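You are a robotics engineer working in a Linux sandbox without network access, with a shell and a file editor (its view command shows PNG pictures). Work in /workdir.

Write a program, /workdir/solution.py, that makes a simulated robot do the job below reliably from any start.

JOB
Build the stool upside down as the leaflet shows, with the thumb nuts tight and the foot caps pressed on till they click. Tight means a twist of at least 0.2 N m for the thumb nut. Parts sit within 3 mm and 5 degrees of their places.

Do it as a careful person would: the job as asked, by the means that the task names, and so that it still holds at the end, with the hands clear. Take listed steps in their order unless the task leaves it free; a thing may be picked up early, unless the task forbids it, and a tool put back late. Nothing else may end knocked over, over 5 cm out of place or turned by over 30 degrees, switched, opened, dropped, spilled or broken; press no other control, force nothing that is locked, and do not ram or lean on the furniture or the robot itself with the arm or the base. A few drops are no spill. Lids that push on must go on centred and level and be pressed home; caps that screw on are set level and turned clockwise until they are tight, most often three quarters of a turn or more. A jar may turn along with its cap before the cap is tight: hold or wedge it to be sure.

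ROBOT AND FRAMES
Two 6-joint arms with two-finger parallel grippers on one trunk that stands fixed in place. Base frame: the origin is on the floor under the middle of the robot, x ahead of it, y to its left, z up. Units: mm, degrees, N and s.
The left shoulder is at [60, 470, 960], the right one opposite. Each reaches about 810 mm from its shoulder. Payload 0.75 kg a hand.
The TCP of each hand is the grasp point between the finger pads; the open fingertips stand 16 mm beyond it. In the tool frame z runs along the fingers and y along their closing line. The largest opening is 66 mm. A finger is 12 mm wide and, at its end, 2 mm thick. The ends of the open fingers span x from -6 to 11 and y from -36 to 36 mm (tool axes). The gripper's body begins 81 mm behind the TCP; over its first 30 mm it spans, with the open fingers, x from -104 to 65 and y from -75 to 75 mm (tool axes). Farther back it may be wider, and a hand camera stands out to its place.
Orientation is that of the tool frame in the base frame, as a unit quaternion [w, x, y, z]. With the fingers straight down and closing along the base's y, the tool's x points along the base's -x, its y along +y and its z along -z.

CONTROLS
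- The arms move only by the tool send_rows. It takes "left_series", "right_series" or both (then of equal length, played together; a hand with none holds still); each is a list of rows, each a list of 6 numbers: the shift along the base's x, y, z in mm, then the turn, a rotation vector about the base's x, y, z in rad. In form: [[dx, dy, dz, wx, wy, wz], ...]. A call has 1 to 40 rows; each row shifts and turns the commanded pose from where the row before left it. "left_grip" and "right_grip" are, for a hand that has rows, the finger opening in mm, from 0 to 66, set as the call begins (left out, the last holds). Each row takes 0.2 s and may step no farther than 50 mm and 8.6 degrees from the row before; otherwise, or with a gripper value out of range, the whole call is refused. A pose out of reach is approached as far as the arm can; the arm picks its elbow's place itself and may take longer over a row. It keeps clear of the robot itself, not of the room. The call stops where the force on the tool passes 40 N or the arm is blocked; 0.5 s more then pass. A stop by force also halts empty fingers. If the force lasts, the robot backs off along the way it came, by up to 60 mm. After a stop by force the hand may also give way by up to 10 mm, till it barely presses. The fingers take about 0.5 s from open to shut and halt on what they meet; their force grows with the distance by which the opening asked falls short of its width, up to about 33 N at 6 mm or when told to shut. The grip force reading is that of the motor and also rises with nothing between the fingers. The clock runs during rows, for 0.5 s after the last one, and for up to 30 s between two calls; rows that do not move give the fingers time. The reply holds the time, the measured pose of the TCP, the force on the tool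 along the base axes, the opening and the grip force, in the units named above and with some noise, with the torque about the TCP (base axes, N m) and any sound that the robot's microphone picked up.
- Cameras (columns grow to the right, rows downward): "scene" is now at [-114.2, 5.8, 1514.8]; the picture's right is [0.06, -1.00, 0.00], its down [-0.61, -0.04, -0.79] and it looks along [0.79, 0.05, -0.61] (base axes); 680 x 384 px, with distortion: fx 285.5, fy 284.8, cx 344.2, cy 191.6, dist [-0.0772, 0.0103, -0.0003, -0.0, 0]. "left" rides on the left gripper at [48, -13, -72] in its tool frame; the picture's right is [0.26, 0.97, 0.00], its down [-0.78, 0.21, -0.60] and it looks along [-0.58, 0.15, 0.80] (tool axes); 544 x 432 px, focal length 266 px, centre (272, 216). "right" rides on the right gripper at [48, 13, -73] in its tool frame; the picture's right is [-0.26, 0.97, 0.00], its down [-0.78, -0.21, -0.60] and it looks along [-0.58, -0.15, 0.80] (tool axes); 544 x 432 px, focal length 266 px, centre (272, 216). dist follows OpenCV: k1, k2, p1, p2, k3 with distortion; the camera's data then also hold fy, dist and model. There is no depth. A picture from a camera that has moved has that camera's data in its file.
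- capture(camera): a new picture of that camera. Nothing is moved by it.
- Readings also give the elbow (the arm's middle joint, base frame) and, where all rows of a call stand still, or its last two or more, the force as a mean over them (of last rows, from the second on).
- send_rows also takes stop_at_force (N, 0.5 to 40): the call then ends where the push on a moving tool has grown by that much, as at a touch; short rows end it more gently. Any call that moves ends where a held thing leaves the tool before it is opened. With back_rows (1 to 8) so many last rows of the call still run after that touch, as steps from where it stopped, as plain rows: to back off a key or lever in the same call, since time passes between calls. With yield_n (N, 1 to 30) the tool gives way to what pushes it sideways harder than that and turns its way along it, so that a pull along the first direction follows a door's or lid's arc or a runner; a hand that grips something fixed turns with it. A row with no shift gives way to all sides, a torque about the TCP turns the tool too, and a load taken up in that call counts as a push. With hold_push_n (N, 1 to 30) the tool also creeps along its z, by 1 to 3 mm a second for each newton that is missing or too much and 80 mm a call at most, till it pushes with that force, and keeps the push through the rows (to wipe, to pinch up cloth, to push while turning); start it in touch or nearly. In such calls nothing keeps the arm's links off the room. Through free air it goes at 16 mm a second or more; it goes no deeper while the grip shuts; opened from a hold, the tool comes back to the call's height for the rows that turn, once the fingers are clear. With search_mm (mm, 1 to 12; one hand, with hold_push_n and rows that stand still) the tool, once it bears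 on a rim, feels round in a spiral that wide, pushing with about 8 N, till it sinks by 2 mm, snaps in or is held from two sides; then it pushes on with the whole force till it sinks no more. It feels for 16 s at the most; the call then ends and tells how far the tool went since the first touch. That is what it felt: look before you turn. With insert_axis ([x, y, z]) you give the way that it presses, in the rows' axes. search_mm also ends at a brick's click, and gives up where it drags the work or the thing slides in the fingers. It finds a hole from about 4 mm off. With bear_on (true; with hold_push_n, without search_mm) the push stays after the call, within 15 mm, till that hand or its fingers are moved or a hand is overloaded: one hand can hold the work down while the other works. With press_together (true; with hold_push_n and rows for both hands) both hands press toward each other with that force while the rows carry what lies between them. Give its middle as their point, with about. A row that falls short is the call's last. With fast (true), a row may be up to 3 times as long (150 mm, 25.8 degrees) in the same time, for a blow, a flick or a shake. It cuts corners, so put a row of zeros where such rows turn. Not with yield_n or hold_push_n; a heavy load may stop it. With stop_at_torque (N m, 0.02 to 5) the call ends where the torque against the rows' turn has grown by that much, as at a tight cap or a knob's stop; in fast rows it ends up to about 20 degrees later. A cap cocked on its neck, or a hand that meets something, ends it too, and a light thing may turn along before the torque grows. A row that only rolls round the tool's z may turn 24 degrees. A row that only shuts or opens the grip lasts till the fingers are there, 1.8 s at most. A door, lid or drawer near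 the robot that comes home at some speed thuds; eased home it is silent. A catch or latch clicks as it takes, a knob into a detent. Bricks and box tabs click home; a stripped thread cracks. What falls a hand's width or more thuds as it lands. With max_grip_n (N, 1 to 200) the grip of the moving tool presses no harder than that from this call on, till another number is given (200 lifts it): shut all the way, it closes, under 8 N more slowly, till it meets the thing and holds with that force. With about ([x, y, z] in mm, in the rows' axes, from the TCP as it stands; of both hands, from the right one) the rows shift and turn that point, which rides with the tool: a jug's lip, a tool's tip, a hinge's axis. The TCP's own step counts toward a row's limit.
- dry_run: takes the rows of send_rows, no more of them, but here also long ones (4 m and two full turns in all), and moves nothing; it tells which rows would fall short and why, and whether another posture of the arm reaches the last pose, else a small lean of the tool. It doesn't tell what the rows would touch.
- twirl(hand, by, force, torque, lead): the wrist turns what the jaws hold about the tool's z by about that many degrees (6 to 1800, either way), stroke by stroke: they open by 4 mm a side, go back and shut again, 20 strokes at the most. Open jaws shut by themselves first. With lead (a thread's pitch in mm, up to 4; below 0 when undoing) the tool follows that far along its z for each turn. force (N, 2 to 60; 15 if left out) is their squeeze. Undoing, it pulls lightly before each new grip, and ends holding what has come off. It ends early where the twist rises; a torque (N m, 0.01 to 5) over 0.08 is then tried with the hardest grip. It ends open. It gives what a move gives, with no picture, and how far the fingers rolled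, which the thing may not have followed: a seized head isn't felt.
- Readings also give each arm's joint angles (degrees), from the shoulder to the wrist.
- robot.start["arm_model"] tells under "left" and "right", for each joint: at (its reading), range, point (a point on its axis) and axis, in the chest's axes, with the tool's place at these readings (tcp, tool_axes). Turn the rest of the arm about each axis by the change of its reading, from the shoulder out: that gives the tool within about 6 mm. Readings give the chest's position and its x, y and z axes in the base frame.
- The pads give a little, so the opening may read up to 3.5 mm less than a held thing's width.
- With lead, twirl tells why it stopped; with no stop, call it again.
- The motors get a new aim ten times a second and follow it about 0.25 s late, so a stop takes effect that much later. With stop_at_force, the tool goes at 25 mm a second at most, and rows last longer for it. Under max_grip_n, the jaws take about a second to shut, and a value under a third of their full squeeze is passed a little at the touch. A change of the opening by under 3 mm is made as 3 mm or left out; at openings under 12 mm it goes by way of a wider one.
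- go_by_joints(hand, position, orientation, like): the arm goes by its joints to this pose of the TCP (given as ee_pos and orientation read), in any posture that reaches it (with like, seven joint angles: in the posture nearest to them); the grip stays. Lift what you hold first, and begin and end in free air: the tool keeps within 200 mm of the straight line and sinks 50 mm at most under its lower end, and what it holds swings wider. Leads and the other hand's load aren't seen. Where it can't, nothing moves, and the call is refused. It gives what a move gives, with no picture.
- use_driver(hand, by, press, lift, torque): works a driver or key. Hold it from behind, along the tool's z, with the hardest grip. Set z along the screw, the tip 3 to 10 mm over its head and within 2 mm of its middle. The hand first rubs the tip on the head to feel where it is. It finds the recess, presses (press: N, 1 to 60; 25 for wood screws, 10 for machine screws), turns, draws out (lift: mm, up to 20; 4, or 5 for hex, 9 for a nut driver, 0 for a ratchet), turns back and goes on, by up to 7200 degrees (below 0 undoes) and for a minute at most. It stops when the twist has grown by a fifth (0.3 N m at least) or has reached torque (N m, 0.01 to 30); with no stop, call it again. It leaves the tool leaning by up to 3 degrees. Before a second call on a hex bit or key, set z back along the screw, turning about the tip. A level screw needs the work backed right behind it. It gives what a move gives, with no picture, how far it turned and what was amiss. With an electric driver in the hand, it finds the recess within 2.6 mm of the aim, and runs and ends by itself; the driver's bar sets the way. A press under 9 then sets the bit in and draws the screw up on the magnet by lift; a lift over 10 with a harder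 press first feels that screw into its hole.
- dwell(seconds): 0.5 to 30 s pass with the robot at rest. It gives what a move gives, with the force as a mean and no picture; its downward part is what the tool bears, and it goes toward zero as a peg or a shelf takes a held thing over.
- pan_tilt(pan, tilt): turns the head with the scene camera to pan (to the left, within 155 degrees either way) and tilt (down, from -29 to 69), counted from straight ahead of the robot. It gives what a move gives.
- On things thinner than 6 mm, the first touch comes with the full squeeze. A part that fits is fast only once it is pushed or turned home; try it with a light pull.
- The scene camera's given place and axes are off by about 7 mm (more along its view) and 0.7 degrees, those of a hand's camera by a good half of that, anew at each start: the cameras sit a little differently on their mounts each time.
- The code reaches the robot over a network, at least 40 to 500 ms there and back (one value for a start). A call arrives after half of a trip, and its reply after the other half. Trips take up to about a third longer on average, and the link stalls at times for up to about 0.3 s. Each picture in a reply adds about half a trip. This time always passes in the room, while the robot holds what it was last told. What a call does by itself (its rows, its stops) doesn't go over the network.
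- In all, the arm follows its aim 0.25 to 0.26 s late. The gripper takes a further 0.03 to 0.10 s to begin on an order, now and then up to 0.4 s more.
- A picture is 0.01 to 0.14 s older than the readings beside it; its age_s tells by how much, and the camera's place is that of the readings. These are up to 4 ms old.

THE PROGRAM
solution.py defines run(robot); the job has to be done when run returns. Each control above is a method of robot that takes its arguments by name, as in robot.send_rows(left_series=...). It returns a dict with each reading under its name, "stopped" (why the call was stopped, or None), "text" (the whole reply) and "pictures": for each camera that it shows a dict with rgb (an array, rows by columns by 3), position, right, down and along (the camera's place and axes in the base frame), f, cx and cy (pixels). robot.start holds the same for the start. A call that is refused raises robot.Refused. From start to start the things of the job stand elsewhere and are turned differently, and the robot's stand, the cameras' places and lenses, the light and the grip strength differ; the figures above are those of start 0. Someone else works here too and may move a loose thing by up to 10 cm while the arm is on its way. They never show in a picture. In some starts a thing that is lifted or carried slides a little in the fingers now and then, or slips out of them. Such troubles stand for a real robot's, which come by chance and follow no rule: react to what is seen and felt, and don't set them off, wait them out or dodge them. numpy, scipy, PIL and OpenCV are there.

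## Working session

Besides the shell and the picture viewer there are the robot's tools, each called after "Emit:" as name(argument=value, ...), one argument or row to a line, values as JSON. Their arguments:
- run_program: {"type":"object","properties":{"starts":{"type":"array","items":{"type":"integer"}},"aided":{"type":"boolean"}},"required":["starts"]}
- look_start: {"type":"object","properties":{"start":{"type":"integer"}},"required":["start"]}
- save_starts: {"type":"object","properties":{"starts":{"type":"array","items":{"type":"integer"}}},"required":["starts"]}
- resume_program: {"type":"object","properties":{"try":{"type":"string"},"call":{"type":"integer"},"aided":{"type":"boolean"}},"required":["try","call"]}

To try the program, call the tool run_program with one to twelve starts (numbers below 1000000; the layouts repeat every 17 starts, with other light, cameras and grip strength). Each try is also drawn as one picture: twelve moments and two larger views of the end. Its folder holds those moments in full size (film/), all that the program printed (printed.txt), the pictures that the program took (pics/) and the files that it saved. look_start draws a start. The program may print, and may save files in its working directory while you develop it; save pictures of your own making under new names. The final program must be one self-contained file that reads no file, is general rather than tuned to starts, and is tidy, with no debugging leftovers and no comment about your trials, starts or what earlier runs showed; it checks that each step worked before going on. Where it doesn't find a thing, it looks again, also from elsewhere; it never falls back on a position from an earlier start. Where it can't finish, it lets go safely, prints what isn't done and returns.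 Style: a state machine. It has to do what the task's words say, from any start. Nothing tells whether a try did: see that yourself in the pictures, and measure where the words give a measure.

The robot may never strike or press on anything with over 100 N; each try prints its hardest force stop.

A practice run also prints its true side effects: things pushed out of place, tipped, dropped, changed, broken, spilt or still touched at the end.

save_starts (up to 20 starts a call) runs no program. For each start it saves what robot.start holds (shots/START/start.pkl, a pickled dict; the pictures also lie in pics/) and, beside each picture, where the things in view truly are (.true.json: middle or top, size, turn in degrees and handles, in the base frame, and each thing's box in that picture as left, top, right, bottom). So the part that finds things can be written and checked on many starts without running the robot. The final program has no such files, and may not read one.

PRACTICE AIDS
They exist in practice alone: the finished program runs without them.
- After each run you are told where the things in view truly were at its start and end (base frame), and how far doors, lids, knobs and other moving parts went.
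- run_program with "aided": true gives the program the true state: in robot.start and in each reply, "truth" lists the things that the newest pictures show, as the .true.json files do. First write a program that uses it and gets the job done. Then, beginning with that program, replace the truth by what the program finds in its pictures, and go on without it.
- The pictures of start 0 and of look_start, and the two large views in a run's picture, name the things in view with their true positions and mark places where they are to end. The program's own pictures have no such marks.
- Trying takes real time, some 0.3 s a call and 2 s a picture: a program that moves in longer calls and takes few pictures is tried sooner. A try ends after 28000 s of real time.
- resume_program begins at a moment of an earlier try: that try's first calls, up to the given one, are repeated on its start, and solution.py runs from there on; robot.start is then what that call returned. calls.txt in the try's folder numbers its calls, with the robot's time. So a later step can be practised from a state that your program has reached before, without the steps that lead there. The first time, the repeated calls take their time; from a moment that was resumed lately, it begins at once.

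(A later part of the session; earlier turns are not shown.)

```bash
cd /workdir; ls; ls src dev; wc -l src/*
```

```text
dev
pics
runs
shots
solution.py
src
start0
v
dev:
an1.py
an2.py
an3.py
an4.py
an5.py
an6.py
an7.py
an8.py
ba1.py
ba2.py
ba3.pkl
ba3.py
ba3b.pkl
ba4.py
base.py
base2.py
build.py
crop.py
drift.py
e1.py
e2.py
e3.py
e4.py
ed.py
f1.py
f2.py
f3.py
f4.py
feel.py
fing.pkl
fing2.pkl
fits.py
h1.py
harness.py
kin.py
lg.sh
lib.py
mktruth.py
mktruth2.py
models.py
mont.py
n1.py
n2.py
n3.py
n4.py
n5.py
ov.py
p_caps.py
plot.py
relook.py
replay.py
st.sh
strokes.py
t1.py
t2.py
t3.py
t4.py
t5.py
t6.py
t7.py
t8.py
t9.py
top.py
topview.py
truth.pkl
tw.py
upgrade.py
views.py
x1.py
x2.py
x3.py
x4.py
x5.py
x6.py
x7.py
x8.py
x9.py
xlib.py

src:
a_geom.py
b_pic.py
c_fit.py
d_kin.py
e_parts.py
f_belief.py
f_find.py
g_arm.py
h_world.py
i_room.py
j_cell.py
k_plan.py
l_job.py
   203 src/a_geom.py
   113 src/b_pic.py
    76 src/c_fit.py
    81 src/d_kin.py
    76 src/e_parts.py
   146 src/f_belief.py
   175 src/f_find.py
   239 src/g_arm.py
   283 src/h_world.py
   160 src/i_room.py
   234 src/j_cell.py
   343 src/k_plan.py
   598 src/l_job.py
  2727 total
```

```bash
cd /workdir; cat src/l_job.py
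```

```text
# ---------------------------------------------------------------- the job

SURVEY_VIEWS = [(290, 440, 1020, -15, 0), (430, 470, 1000, 15, 0), (420, 240, 1000, -30, 10), (290, 130, 1020, -15, 0)]
HOLD, AXIS = Pose(None, GRIP), Pose(None, GRIP * (0.5, 0, 1))
TIGHT, NUT_TRAVEL = 0.26, 6.0
SEATED = spread((0.5, 0.5, 0.1), 0.03, 0.3)
MOST_UPSETS, MOST_MOVES, MOST_PULLS, MOST_TRIES, MOST_STROKES = 30, 80, 12, 5, 45


class State(enum.Enum):
    SURVEY, CHOOSE, SEARCH, RECOVER, DRAW_SEAT, PICK, SET_DOWN, FIT, CHECK, TIGHTEN, PRESS, REGROUP, DONE, GIVE_UP = range(14)


class Slot:
    """A place on the stool that wants a part."""

    def __init__(self, kind, x, y, z, yaw=0.0):
        self.kind, self.pose = kind, Pose.flat(x, y, z, yaw)
        self.thing, self.fast, self.turned = None, kind not in (NUT, CAP), 0.0

    def holds(self, thing, seat):
        """Whether the thing sits here as it should; a nut or a cap may still have some way to go."""
        off = (seat.place * self.pose).inv * thing.place
        aside, most_lean = (4.5, 7) if self.kind is CAP else (2.6, {WASHER: 6, NUT: 7}.get(self.kind, 2))
        return (thing.kind is self.kind and np.linalg.norm(off.t[:2]) < aside and off.lean < most_lean
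                and -2.5 < off.t[2] < {NUT: NUT_TRAVEL + 2, CAP: 12}.get(self.kind, 1.8)
                and (not self.kind.period or abs(wrap(off.yaw, self.kind.period)) < (8 if self.kind is CAP else 2.5)))

    def seated(self, pose):
        """The pose of a part that is seen at this pose and lies flat here; a leg has no play."""
        return self.pose if self.kind is LEG else Pose.flat(*pose.t[:2], self.pose.t[2], pose.yaw)


def stool_slots(grain):
    """The leaflet's steps in their order. The straps run along the wood's grain."""
    strap, washer, nut = np.cumsum([SEAT_TOP + PLATE_TOP, STRAP_TOP, WASHER_TOP])
    return [*(Slot(LEG, *corner * POST_AT, SEAT_TOP, 90 * k) for k, corner in enumerate(CORNERS)),
            *(Slot(STRAP, 0, at, strap) if grain > 0 else Slot(STRAP, at, 0, strap, 90) for at in (-STUD_AT, STUD_AT)),
            *(Slot(WASHER, *corner * STUD_AT, washer) for corner in CORNERS),
            *(Slot(NUT, *corner * STUD_AT, nut) for corner in CORNERS),
            *(Slot(CAP, *corner * POST_AT, SEAT_TOP + POST_TOP - CAP_DEPTH) for corner in CORNERS)]


class Joint:
    """A held part and its place on the seat or on a leg, both measured at the mouth of the part's hole."""

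    def __init__(self, move, world):
        self.thing, self.mouth = move.thing, Pose(None, PLATE_HOLE * (move.thing.kind is LEG))
        self.base, self.local = world.seat, move.slot.pose * Pose(about(2, move.turn))
        if move.thing.kind is CAP:
            self.base = min(world.of(LEG), key=lambda leg: np.linalg.norm((leg.place.t - move.goal.t)[:2]))
            self.local = Pose.flat(0, 0, POST_TOP - CAP_DEPTH, 90 * round((move.goal.yaw - self.base.place.yaw) / 90))
            world.belief.loosen(self.base, spread((0.3, 0.3, 0.1), 0.03))

    @property
    def place(self):
        return self.base.place * self.local

    @property
    def frame(self):
        return self.thing.pose * self.mouth

    @property
    def miss(self):
        return (self.thing.place * self.mouth).t - self.goal(0).t

    @property
    def lean(self):
        return (self.place.inv * self.thing.place).lean

    def goal(self, height):
        return (self.place * self.mouth).shifted(height * Z)

    def tool(self, height):
        return self.goal(height) * self.frame.inv


def clearance(thing, level):
    return thing.place(thing.kind.hull)[:, 2].min() - level


class Job:
    """The state machine: each state does one thing, checks it and names the next state."""

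    def __init__(self, robot):
        self.cell = Cell(robot)
        self.world, self.belief, self.arms = self.cell.world, self.cell.belief, self.cell.arms
        self.planner = self.move = self.slot = self.last_seen = None
        self.slots = []
        self.upsets = self.moves = self.pulls = 0
        self.state = State.SURVEY

    def run(self):
        while self.state not in (State.DONE, State.GIVE_UP):
            save_state(self, self.state.name)  #DBG
            try:
                self.state = getattr(self, self.state.name.lower())()
            except (Upset, self.cell.robot.Refused) as upset:
                dbg("UPSET", self.state.name, repr(upset))  #DBG
                self.upsets += 1
                if self.move:
                    self.move.thing.troubles += 1
                    self.planner.shun(self.move, self.state is State.PICK)
                self.state = State.REGROUP if self.upsets < MOST_UPSETS + 5 else State.GIVE_UP
        self.finish()

    # states

    def survey(self):
        cell = self.cell
        for arm in self.arms:
            arm.find_mount(Picture(cell.robot.start["pictures"][arm.name]))
            cell.aim_anew(arm, arm.q + (0, -2, 0, 0, 2, 0))
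        for arm in self.arms:
            cell.park(arm)
        cell.overlook()
        for arm, (x, y, z, yaw, tilt) in itertools.product(self.arms, SURVEY_VIEWS):
            cell.travel(arm, Pose(about(2, yaw * arm.side) @ about(1, -tilt) @ DOWN, (x, y * arm.side, z)))
            cell.look(arm, 620)
        if self.world.seat is None:
            raise Upset("the seat is not in sight")
        self.planner, self.slots = Planner(self.world, self.arms, cell.robot.start), stool_slots(self.world.grain)
        return State.CHOOSE

    def choose(self):
        world, self.move = self.world, None
        for slot, thing in itertools.product(self.slots, world.things):
            if slot.thing is None and thing.loose and slot.holds(thing, world.seat):
                slot.thing, thing.loose = thing, False
                if slot.fast:
                    self.belief.hand_over(thing, world.seat, slot.seated(world.seat.place.inv * thing.place), SEATED)
        if self.moves > MOST_MOVES or self.upsets > MOST_UPSETS:
            return State.GIVE_UP
        for thing in world.things:
            if thing.loose and thing.kind.stances and thing.troubles > 1:
                world.lose(thing)
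        if world.fallen:
            return State.RECOVER
        for thing in world.things:
            if thing.loose and thing.tipped:
                self.move = self.planner.righting(thing)
                return State.PICK
        self.slot = next((slot for slot in self.slots if slot.thing and not slot.fast), None)
        if self.slot:
            return State.TIGHTEN if self.slot.kind is NUT else State.PRESS
        kind = next((slot.kind for slot in self.slots if slot.thing is None), None)
        if kind is None:
            return State.DONE
        if {kind, LEG} & set(world.short_of()):
            return State.SEARCH
        if self.pulls < MOST_PULLS and not any(slot.thing for slot in self.slots) and self.planner.stud_reach(np.zeros(3)) > NUT_REACH:
            return State.DRAW_SEAT
        things, slots = [t for t in world.of(kind) if t.loose], [s for s in self.slots if s.kind is kind and s.thing is None]
        self.move = self.planner.next_move(things, slots)
        return State.PICK

    def search(self):
        """Looks where the missing thing was last seen, at dark spots in the head's picture, then all over the table."""
        world = self.world
        wanted = {LEG, next(slot.kind for slot in self.slots if slot.thing is None)}
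        picture = self._overlook()
        claim(picture, [t for t in world.things if t.kind is not SEAT])
        hints = [p.t for p in spot(picture, NUT, WORK_AREA, TABLE_Z, 0.5) if world.inside_table(p.t) > 8][:6]
        (near, *sweep), eyes = self._sweep(world.seat.place.t if self.last_seen is None else self.last_seen), []
        for point in [near, *hints, *sweep]:
            if wanted & set(world.short_of()):
                self._look_at(point, eyes)
        for kind in wanted & set(world.short_of()):
            if not kind.stances:
                return State.GIVE_UP
            world.lose(world.add(kind, Pose(None, near), RESTING))
        return State.CHOOSE

    def recover(self):
        """Finds a small part that has fallen: near its last place, in the head's picture, then all over the table."""
        world, thing, tried, eyes = self.world, self.world.fallen[0], [], []
        near, *sweep = self._sweep(thing.place.t)
        for point in [near, None, *sweep]:
            picture = self._overlook() if point is None else self._look_at(point, eyes, distance=240)
            traces = sorted(world.traces(picture, thing.kind), key=lambda p: np.linalg.norm(p - near)) if picture else []
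            dbg("  traces", *traces)  #DBG
            for trace in traces[:5]:
                if all(np.linalg.norm(trace - other) > 20 for other in tried):
                    tried.append(trace)
                    if self._examine(thing, trace):
                        return State.CHOOSE
        return State.GIVE_UP

    def draw_seat(self):
        """Draws the seat nearer by a stud, a little at a time and by the stud that keeps it from turning."""
        cell, seat, planner = self.cell, self.world.seat, self.planner
        shift, in_the_way = planner.seat_shift()
        dbg("  seat at", seat.place.t, "%.1f" % seat.place.yaw, "reach %.0f" % planner.stud_reach(np.zeros(3)), "shift", shift, [t.kind.name for t in in_the_way])  #DBG
        if in_the_way:
            self.move = planner.to_spot(in_the_way[0], keep_out=lambda p, room: planner.swept_gap(p[None], 1.2 * shift) < room + 25)
            return State.PICK
        if not shift.any():
            self.pulls = MOST_PULLS
            return State.CHOOSE
        self.pulls += 1
        levers = STUDS @ seat.place.r.T
        turned = wrap(seat.place.yaw, 90)
        leading = np.argsort(-levers @ shift)[:2]
        stud = STUDS[min(leading, key=lambda k: np.cross(levers[k], shift)[2] * turned)]
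        self.move = planner.pinch(stud)
        arm, handling = self.move.arm, HANDLING[SEAT]
        self._close_in(self.move)
        if abs(arm.width - handling.width) > 2.5:
            raise Upset("missed the stud")
        before = arm.place
        pull = unit(shift) * (1.25 * min(np.linalg.norm(shift), 22 + 5 * abs(turned), 42) + 5)
        cell.line(arm, before.shifted(pull), 6, free=False)
        cell.aim_anew(arm)
        moved = (arm.place(GRIP) - before(GRIP)) * (1, 1, 0)
        spin = np.cross(seat.place.r @ stud, moved)[2] / 22000
        seat.pose = seat.pose.nudged(np.r_[moved - np.cross(spin * Z, seat.place.r @ stud), 0, 0, spin])
        self.belief.loosen(seat, spread((2, 2, 0), 0, 3), seat.pose(stud))
        self._withdraw(arm, handling)
        cell.look(arm)
        return State.CHOOSE

    def pick(self):
        cell, move = self.cell, self.move
        if move.cost > WORST_COST:
            return State.GIVE_UP
        arm, thing, handling = move.arm, move.thing, HANDLING[move.thing.kind]
        dbg("PICK", thing.kind.name, thing.place.t, arm.name, "cost %.1f" % move.cost, "tilt %.0f" % (180 - move.grasp.lean), "to", move.goal.t, "slot" if move.slot else "spot")  #DBG
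        self.moves += 1
        self.last_seen = thing.place(thing.kind.middle)
        self._close_in(move)
        if abs(arm.width - handling.width) > 2.5:
            self.belief.loosen(thing, spread((3, 3, 0.5), 0, 5))
            raise Upset("missed the " + thing.kind.name)
        pose = arm.place.inv * thing.place
        pose = pose.shifted(-Y * pose(move.grasp(GRIP) * (thing.kind is LEG, thing.kind is LEG, 1))[1])
        self.belief.hand_over(thing, arm, pose, spread((1, 0.3, 1), 1.5), GRIP)
        thing.loose, arm.held = False, thing
        arm.load, arm.load_at = handling.weight, pose(handling.centre)
        if move.slides:
            cell.slide(arm, move.goal.shifted(Z))
        else:
            cell.line(arm, arm.place.shifted((handling.entry + 22) * Z), 10)
            self._look_at_held(arm)
        return State.FIT if move.slot else State.SET_DOWN

    def set_down(self):
        cell, move = self.cell, self.move
        arm, thing = move.arm, move.thing
        level = move.goal(thing.kind.hull)[:, 2].min()
        if move.tips or np.linalg.norm((thing.place.t - move.goal.t)[:2]) > 25 and not move.slides:
            cell.travel(arm, move.goal.shifted(28 * Z) * (move.grasp if move.tips else thing.pose.inv))
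        cell.look(arm)
        goal = thing.place.shifted(-clearance(thing, level) * Z) if move.tips else Pose.flat(*thing.place.t[:2], level, thing.place.yaw)
        with contextlib.suppress(Upset):
            if clearance(thing, level) > 8:
                cell.line(arm, goal.shifted(6 * Z) * thing.pose.inv, 8)
            if clearance(thing, level) > 1.5:
                cell.lower(arm, thing.pose, goal, 2.5 * (thing.kind is not LEG))
        held = abs(arm.width - HANDLING[thing.kind].width) < 4
        self._let_go(arm)
        self.world.lay(thing, Pose.flat(*thing.place.t[:2], level, thing.place.yaw), spread((3, 3, 0.2), 0.1, 3))
        thing.loose = True
        self._withdraw(arm, HANDLING[thing.kind])
        if move.tips or not held:
            self._lose(thing)
        cell.look(arm)
        return State.CHOOSE

    def fit(self):
        """Brings the held part over its stud or post, and tries till it goes on."""
        cell, move, seat = self.cell, self.move, self.world.seat
        arm, thing, entry = move.arm, move.thing, HANDLING[move.thing.kind].entry
        joint = Joint(move, self.world)
        self.belief.loosen(seat, spread((0.7, 0.7, 0), 0, 0.2))
        above = joint.tool(entry + 26)
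        if arm.pinned(arm.joints_for(above, None)):
            above = above.shifted(8 * unit((arm.shoulder - above.t) * (1, 1, 0)))
        cell.travel(arm, above)
        for _ in range(MOST_TRIES):
            self._hover(joint)
            if self._put_on(joint):
                break
            cell.aim_anew(arm)
            cell.line(arm, arm.place.shifted((entry + 12 - joint.miss[2]) * Z), 8, free=False)
        else:
            raise Upset("the %s does not go on" % thing.kind.name)
        self._let_go(arm)
        self.belief.hand_over(thing, seat, seat.place.inv * joint.place.shifted(NUT_TRAVEL * Z * (thing.kind is NUT)),
                              spread((0.8, 0.8, 2.5), 1.5))
        self._withdraw(arm, HANDLING[thing.kind])
        return State.CHECK

    def check(self):
        move, seat = self.move, self.world.seat
        thing, eyes = move.thing, [move.arm.camera.place.t]
        if thing.kind is CAP and move.slot.fast:
            move.slot.thing = thing
            self.belief.loosen(thing, SEATED, kept=0.0)
            self.cell.look(move.arm)
            return State.CHOOSE
        support = self.cell.look(move.arm).get(thing, 0)
        dbg("CHECK", thing.kind.name, "%.2f" % support, D(thing.place.minus(move.goal)))  #DBG
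        while (support < 0.45 or not move.slot.holds(thing, seat)) and len(eyes) < 3:
            self.belief.loosen(thing, spread((1, 1, 3), 2))
            if self._look_at(thing.place(thing.kind.middle * (1, 1, 0)), eyes):
                support = self.cell.support.get(thing, 0)
            dbg("CHECK again", thing.kind.name, "%.2f" % support, D(thing.place.minus(move.goal)))  #DBG
        thing.loose = True
        if support >= 0.35 and move.slot.holds(thing, seat):
            return State.CHOOSE
        if support < 0.35 or thing.kind.stances:
            self._lose(thing)
        raise Upset("the %s does not sit right" % thing.kind.name)

    def tighten(self):
        """Turns the nut clockwise, stroke by stroke, till it is down and bears the twist."""
        cell, slot, seat = self.cell, self.slot, self.world.seat
        nut, handling = slot.thing, HANDLING[NUT]
        arm, middle, angle = self.planner.strokes(nut)

        def height():
            return (seat.place.inv * nut.place).t[2] - slot.pose.t[2]

        def goal(r, back=0):
            return Pose(r, (seat.place * slot.pose)((0, 0, np.clip(height(), 0, NUT_TRAVEL) + 10)) - back * r[:, 2])

        cell.travel(arm, goal(middle.r, 45) * AXIS.inv, handling.opening)
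        cell.look(arm)
        self._make_sure_of_stool(arm)
        cell.line(arm, goal(middle.r) * AXIS.inv, 10)
        half_way, stalls = arm.aim[5], 0
        for stroke in range(MOST_STROKES):
            span = min(angle, 1150 / max(180 - middle.lean, 1)) if slot.turned < 400 else angle
            self._roll(arm, half_way - span / 2 - arm.aim[5], handling.opening)
            if stroke % 4 == 0 or stalls:
                self.belief.loosen(nut, spread((0.1, 0.1, 0.7), 0.2))
                cell.look(arm, 250)
            miss = goal(middle.r).t - (arm.place * AXIS).t
            if stroke == 0 or np.any(abs(miss @ arm.place.r) > (2.2, 2.8, 1.8)):
                cell.settle(arm, AXIS, goal(arm.place.r), spread(1.2, 3), 3)
                cell.aim_anew(arm)
            turned, stalled = self._roll(arm, span, 0, stop_at_torque=TIGHT)
            dbg("STROKE", stroke, "turned %.0f twist %.2f width %.1f" % (turned, stalled, arm.width), "height %.1f" % height(), "miss", miss @ arm.place.r)  #DBG
            if abs(arm.width - handling.width) > 3.5:
                slot.thing, slot.turned = None, 0.0
                self._lose(nut)
                raise Upset("lost hold of the nut")
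            nut.pose = nut.pose.shifted(-np.clip(height(), 0, turned / 360) * Z)
            slot.turned += turned
            stalls = stalls + 1 if stalled else 0
            slot.fast = stalls > 2 and slot.turned > 330 * NUT_TRAVEL or stalls > 4 and height() < 2 or slot.turned > 700 * NUT_TRAVEL
            if slot.fast or stalls > 6:
                break
        if not slot.fast:
            raise Upset("the nut does not come tight")
        cell.aim_anew(arm)
        self._withdraw(arm, handling)
        return State.CHOOSE

    def press(self):
        """Presses a cap that has not clicked from above, with the shut fingers."""
        cell, slot, seat = self.cell, self.slot, self.world.seat
        cap, tips = slot.thing, Pose(None, GRIP + 2.3 * Z)
        self.move = self.planner.pinch(seat.place.inv(cap.place((0, 0, CAP_TOP + 12))))
        arm = self.move.arm

        def goal(height):
            return Pose(seat.place.r @ self.move.grasp.r, cap.place((0, 0, CAP_TOP)) + height * Z)

        cell.travel(arm, goal(40) * tips.inv, 0)
        cell.look(arm)
        cell.line(arm, goal(8) * tips.inv, 10)
        cell.look(arm)
        cell.settle(arm, tips, goal(5), spread(1.5, 3, 10))
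        cell.lower(arm, tips, goal(0), 2.5)
        clicked = self._press_home(arm, tips.t)
        cell.aim_anew(arm)
        self._rise(arm, 45)
        self.belief.loosen(cap, spread((0.3, 0.3, 3), 2))
        cell.look(arm)
        slot.fast = clicked or (seat.place.inv * cap.place).t[2] < slot.pose.t[2] + 1
        if not slot.fast:
            raise Upset("the cap does not click")
        return State.CHOOSE

    def regroup(self):
        """After an upset: puts down what is held, or takes the empty hand out of the way."""
        cell = self.cell
        for arm in self.arms:
            thing = arm.held
            if thing and abs(arm.width - HANDLING[thing.kind].width) < 4:
                cell.look(arm)
                self.move = self.planner.put_away(arm)
                low = clearance(thing, self.world.table.place.t[2]) < STUD_TOP + 5
                if low and np.linalg.norm((self.move.goal.t - thing.place.t)[:2]) > 25:
                    self._rise(arm, HANDLING[thing.kind].entry + 10)
                return State.SET_DOWN
            if thing:
                self._lose(thing)
                arm.held, arm.load = None, 0.0
            if not arm.parked:
                cell.aim_anew(arm)
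                cell.grip(arm, max(arm.width + 12, 32) if arm.width < 30 else arm.width)
                self._rise(arm, 45)
                cell.look(arm)
        return State.CHOOSE if self.planner else State.SURVEY

    def finish(self):
        for arm in self.arms:
            with contextlib.suppress(Upset, self.cell.robot.Refused):
                if arm.held:
                    self._leave_below(arm)
                self.cell.park(arm)
        undone = [slot.kind.name for slot in self.slots if not (slot.thing and slot.fast)] if self.slots else ["everything"]
        print("The stool is built." if not undone else "Not done: " + ", ".join(undone) + ".")

    # parts of states

    def _rise(self, arm, height):
        for shift in (height * Z, -height * arm.place.r[:, 2]):
            with contextlib.suppress(Upset):
                return self.cell.line(arm, arm.place.shifted(shift), 10, free=False)

    def _leave_below(self, arm):
        """Lowers what the arm holds till it rests on something, and lets go."""
        thing = arm.held
        with contextlib.suppress(Upset):
            for _ in range(3):
                self.cell.lower(arm, thing.pose, thing.place.shifted(-clearance(thing, self.world.table.place.t[2]) * Z), 1.5)
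        self._let_go(arm)
        self.world.lay(thing, thing.place, ASKEW)
        self._withdraw(arm, HANDLING[thing.kind])

    def _lose(self, thing):
        self.last_seen = thing.place(thing.kind.middle)
        self.world.lose(thing)

    def _sweep(self, near):
        """The point below this one, then points all over the table, the nearest first."""
        points = grid(range(290, 900, 130), range(-650, 651, 130), [TABLE_Z])
        points = sorted(points[self.world.inside_table(points) > 0], key=lambda p: np.linalg.norm(p - near))
        return [np.r_[p[:2], self.world.level(p) + 8] for p in [near, *points]]

    def _overlook(self):
        for arm in self.arms:
            self.cell.park(arm)
        return self.cell.overlook()

    def _look_at(self, point, eyes, **options):
        """Takes a hand's camera to look at a point, away from where eyes have been. Returns the picture, if there is a way."""
        view = self.planner.view(point, eyes, **options)
        if view.cost > 25:
            eyes.append(point)
            return None
        self.cell.travel(view.arm, view.goal, 66)
        eyes.append(view.arm.camera.place.t)
        self.cell.look(view.arm, 480)
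        return self.cell.picture

    def _examine(self, thing, point):
        """Looks at what may be a fallen part from three sides. Tells whether it is."""
        pictures, eyes = [], []
        while len(pictures) < 3 and len(eyes) < 2 + 2 * bool(pictures):
            picture = self._look_at(point, eyes, aslant=True)
            traces = [p for p in self.world.traces(picture, thing.kind) if np.linalg.norm(p - point) < 40] if picture else []
            if traces:
                point = point + (min(traces, key=lambda p: np.linalg.norm(p - point)) - point) / (1 + len(pictures))
                pictures.append(picture)
        save_views(self, thing, pictures, point)  #DBG
        return len(pictures) > 1 and self.world.find_fallen(pictures, thing, point)

    def _make_sure_of_stool(self, arm):
        """Looks for the stool from the head if the hand's last picture did not show it where it is thought to be."""
        if self.world.stool_support(self.cell.support) < 0.42:
            self.belief.loosen(self.world.seat, spread((6, 6, 0), 0, 2))
            self.cell.overlook()
            if self.world.stool_support(self.cell.look(arm)) < 0.42:
                raise Upset("the stool is not where it was")

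    def _close_in(self, move):
        """Brings the open fingers round the thing, looking on the way, and shuts them."""
        cell, arm, thing, kind, handling = self.cell, move.arm, move.thing, move.thing.kind, HANDLING[move.thing.kind]
        planned, flat = thing.place, kind is WASHER and self.world.lies_flat(thing)
        grasp, frame = move.grasp, HOLD
        if flat:
            frame = Pose(None, GRIP + (np.clip(-12 * grasp.r[2, 0], -3.5, 3.5), 0, 2.3))
            grasp = Pose(grasp.r) * frame.inv

        def tool(back):
            r = turn(thing.place.minus(planned)[5] * Z) @ planned.r @ grasp.r
            return Pose(r, thing.place(grasp(frame.t))) * Pose(None, -frame.t - back * Z)

        cell.travel(arm, tool(handling.standoff), handling.opening)
        self.belief.loosen(thing, spread((1.5, 1.5, 0.1), 0, 1.5 if kind.period else 0))
        for back in (0.4 * handling.standoff, 4 if flat else 0):
            support = cell.look(arm).get(thing, 0)
            off = thing.place.minus(planned)
            if thing not in self.world.things or thing.kind is not kind or np.linalg.norm(off[:3]) > 14 or abs(off[5]) > 0.25:
                self.move = None
                raise Upset("the %s is not where it was" % kind.name)
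            if support < kind.least_support:
                self.belief.loosen(thing, spread((4, 4, 0.5), 0, 5))
                raise Upset("the %s is not seen clearly" % kind.name)
            cell.line(arm, tool(back), 12)
        cell.look(arm)
        across = 0.7 if kind is WASHER else 1.0
        cell.settle(arm, frame, tool(3 if flat else 0) * frame, spread((across, across, 1.5 if flat else across), 1.5, 1 if kind.period else 5))
        if flat:
            cell.lower(arm, frame, tool(0) * frame, 2.0)
        cell.grip(arm, 0)
        dbg("  gripped", kind.name, arm.width, arm.squeeze, D((arm.place * frame).minus(tool(0) * frame)))  #DBG

    def _hover(self, joint):
        """Lines the held part up just over its stud or post."""
        arm, kind, entry = self.move.arm, joint.thing.kind, HANDLING[joint.thing.kind].entry
        self._look_at_held(arm)
        self._make_sure_of_stool(arm)
        self.cell.line(arm, joint.tool(entry + 7), 8)
        self._look_at_held(arm)
        tolerance = spread((2, 2, 3), 2 if kind in (WASHER, NUT) else 0.8, 0.6 if kind.period else 9)
        self.cell.settle(arm, joint.frame, joint.goal(entry + 6), tolerance, 3)
        if self._look_at_held(arm) < kind.least_support:
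            raise Upset("the %s is not seen clearly in the hand" % kind.name)

    def _put_on(self, joint):
        """Feels the part onto its stud or post and takes it down. Tells whether it got there."""
        cell, arm, kind, handling = self.cell, self.move.arm, joint.thing.kind, HANDLING[joint.thing.kind]
        entered = cell.feel_in(arm, joint.frame, joint.goal(handling.entry - 0.5))
        cell.heard = ""
        if kind is CAP or kind is NUT and not entered:
            entered = cell.search_in(arm, 20 if kind is CAP else 6)
        if cell.heard_click():
            self.move.slot.fast = True
            return True
        if not entered:
            return False
        self._look_at_held(arm)
        dbg("  entered", joint.miss, "%.1f" % joint.lean)  #DBG
        if joint.miss[2] > handling.entry - 1.5 or np.linalg.norm(joint.miss[:2]) > 3.5:
            return False
        if kind is CAP:
            self.move.slot.fast = joint.miss[2] < 10 and self._press_home(arm, joint.thing.pose((0, 0, CAP_TOP / 2)))
            return joint.miss[2] < 10
        rest, press = {LEG: (0, 4), STRAP: (0, 2.5), WASHER: (3.5, 0), NUT: (NUT_TRAVEL, 2.5)}[kind]
        with contextlib.suppress(Upset):
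            cell.lower(arm, joint.frame, joint.goal(rest), press)
        if kind in (WASHER, NUT):
            dbg("  down", joint.miss, "%.1f" % joint.lean)  #DBG
            return kind is WASHER or abs(joint.miss[2] - NUT_TRAVEL) < 2.3
        self._look_at_held(arm)
        dbg("  down", joint.miss, "%.1f" % joint.lean)  #DBG
        return joint.miss[2] < 4.5 and joint.lean < 4

    def _look_at_held(self, arm):
        """Makes sure that the thing is still well held. Returns its support in the picture."""
        thing, handling = arm.held, HANDLING[arm.held.kind]
        if abs(arm.width - handling.width) > 4:
            raise Upset("dropped the " + thing.kind.name)
        support = self.cell.look(arm).get(thing, 1.0)
        slip = self.move.grasp * thing.pose
        if np.linalg.norm(slip.inv(self.move.grasp(GRIP)) - self.move.grasp(GRIP)) > handling.most_slip or slip.lean > 14:
            raise Upset("the %s has slipped in the fingers" % thing.kind.name)
        return support

    def _let_go(self, arm):
        thing, arm.held, arm.load = arm.held, None, 0.0
        self.cell.aim_anew(arm)
        self.cell.grip(arm, HANDLING[thing.kind].opening)

    def _withdraw(self, arm, handling):
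        if arm.width < handling.opening - 3:
            self.cell.grip(arm, handling.opening)
        self.cell.line(arm, arm.place * Pose(None, -handling.standoff * Z), 14)

    def _press_home(self, arm, point):
        """Presses ever harder till the cap clicks. Tells whether it did."""
        self.cell.heard = ""
        for force in (12, 18, 24, 30):
            self.cell.push(arm, point, force)
            dbg("  pushed", force, arm.force, arm.place(point), self.cell.heard)  #DBG
            if self.cell.heard_click():
                return True
        return False

    def _roll(self, arm, angle, grip, **options):
        """Sets the fingers, then rolls the hand. Returns how far it rolled, and whether the twist stopped it."""
        axis, count, before = Links(arm.shoulder, arm.aim).tool.r[:, 2], int(abs(angle) / 22) + 1, arm.q[5]
        arm.aim = arm.aim + (0, 0, 0, 0, 0, angle)
        reply = self.cell.play(arm, [[0.0] * 6] * 3 + [[0, 0, 0, *(axis * math.radians(angle / count)).tolist()]] * count, grip, **options)
        return arm.q[5] - before, "torque" in (reply["stopped"] or "")


def run(robot):
    robot = Tap(robot)  #DBG
    if RESUME: return resume(robot)  #DBG
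    Job(robot).run()
```

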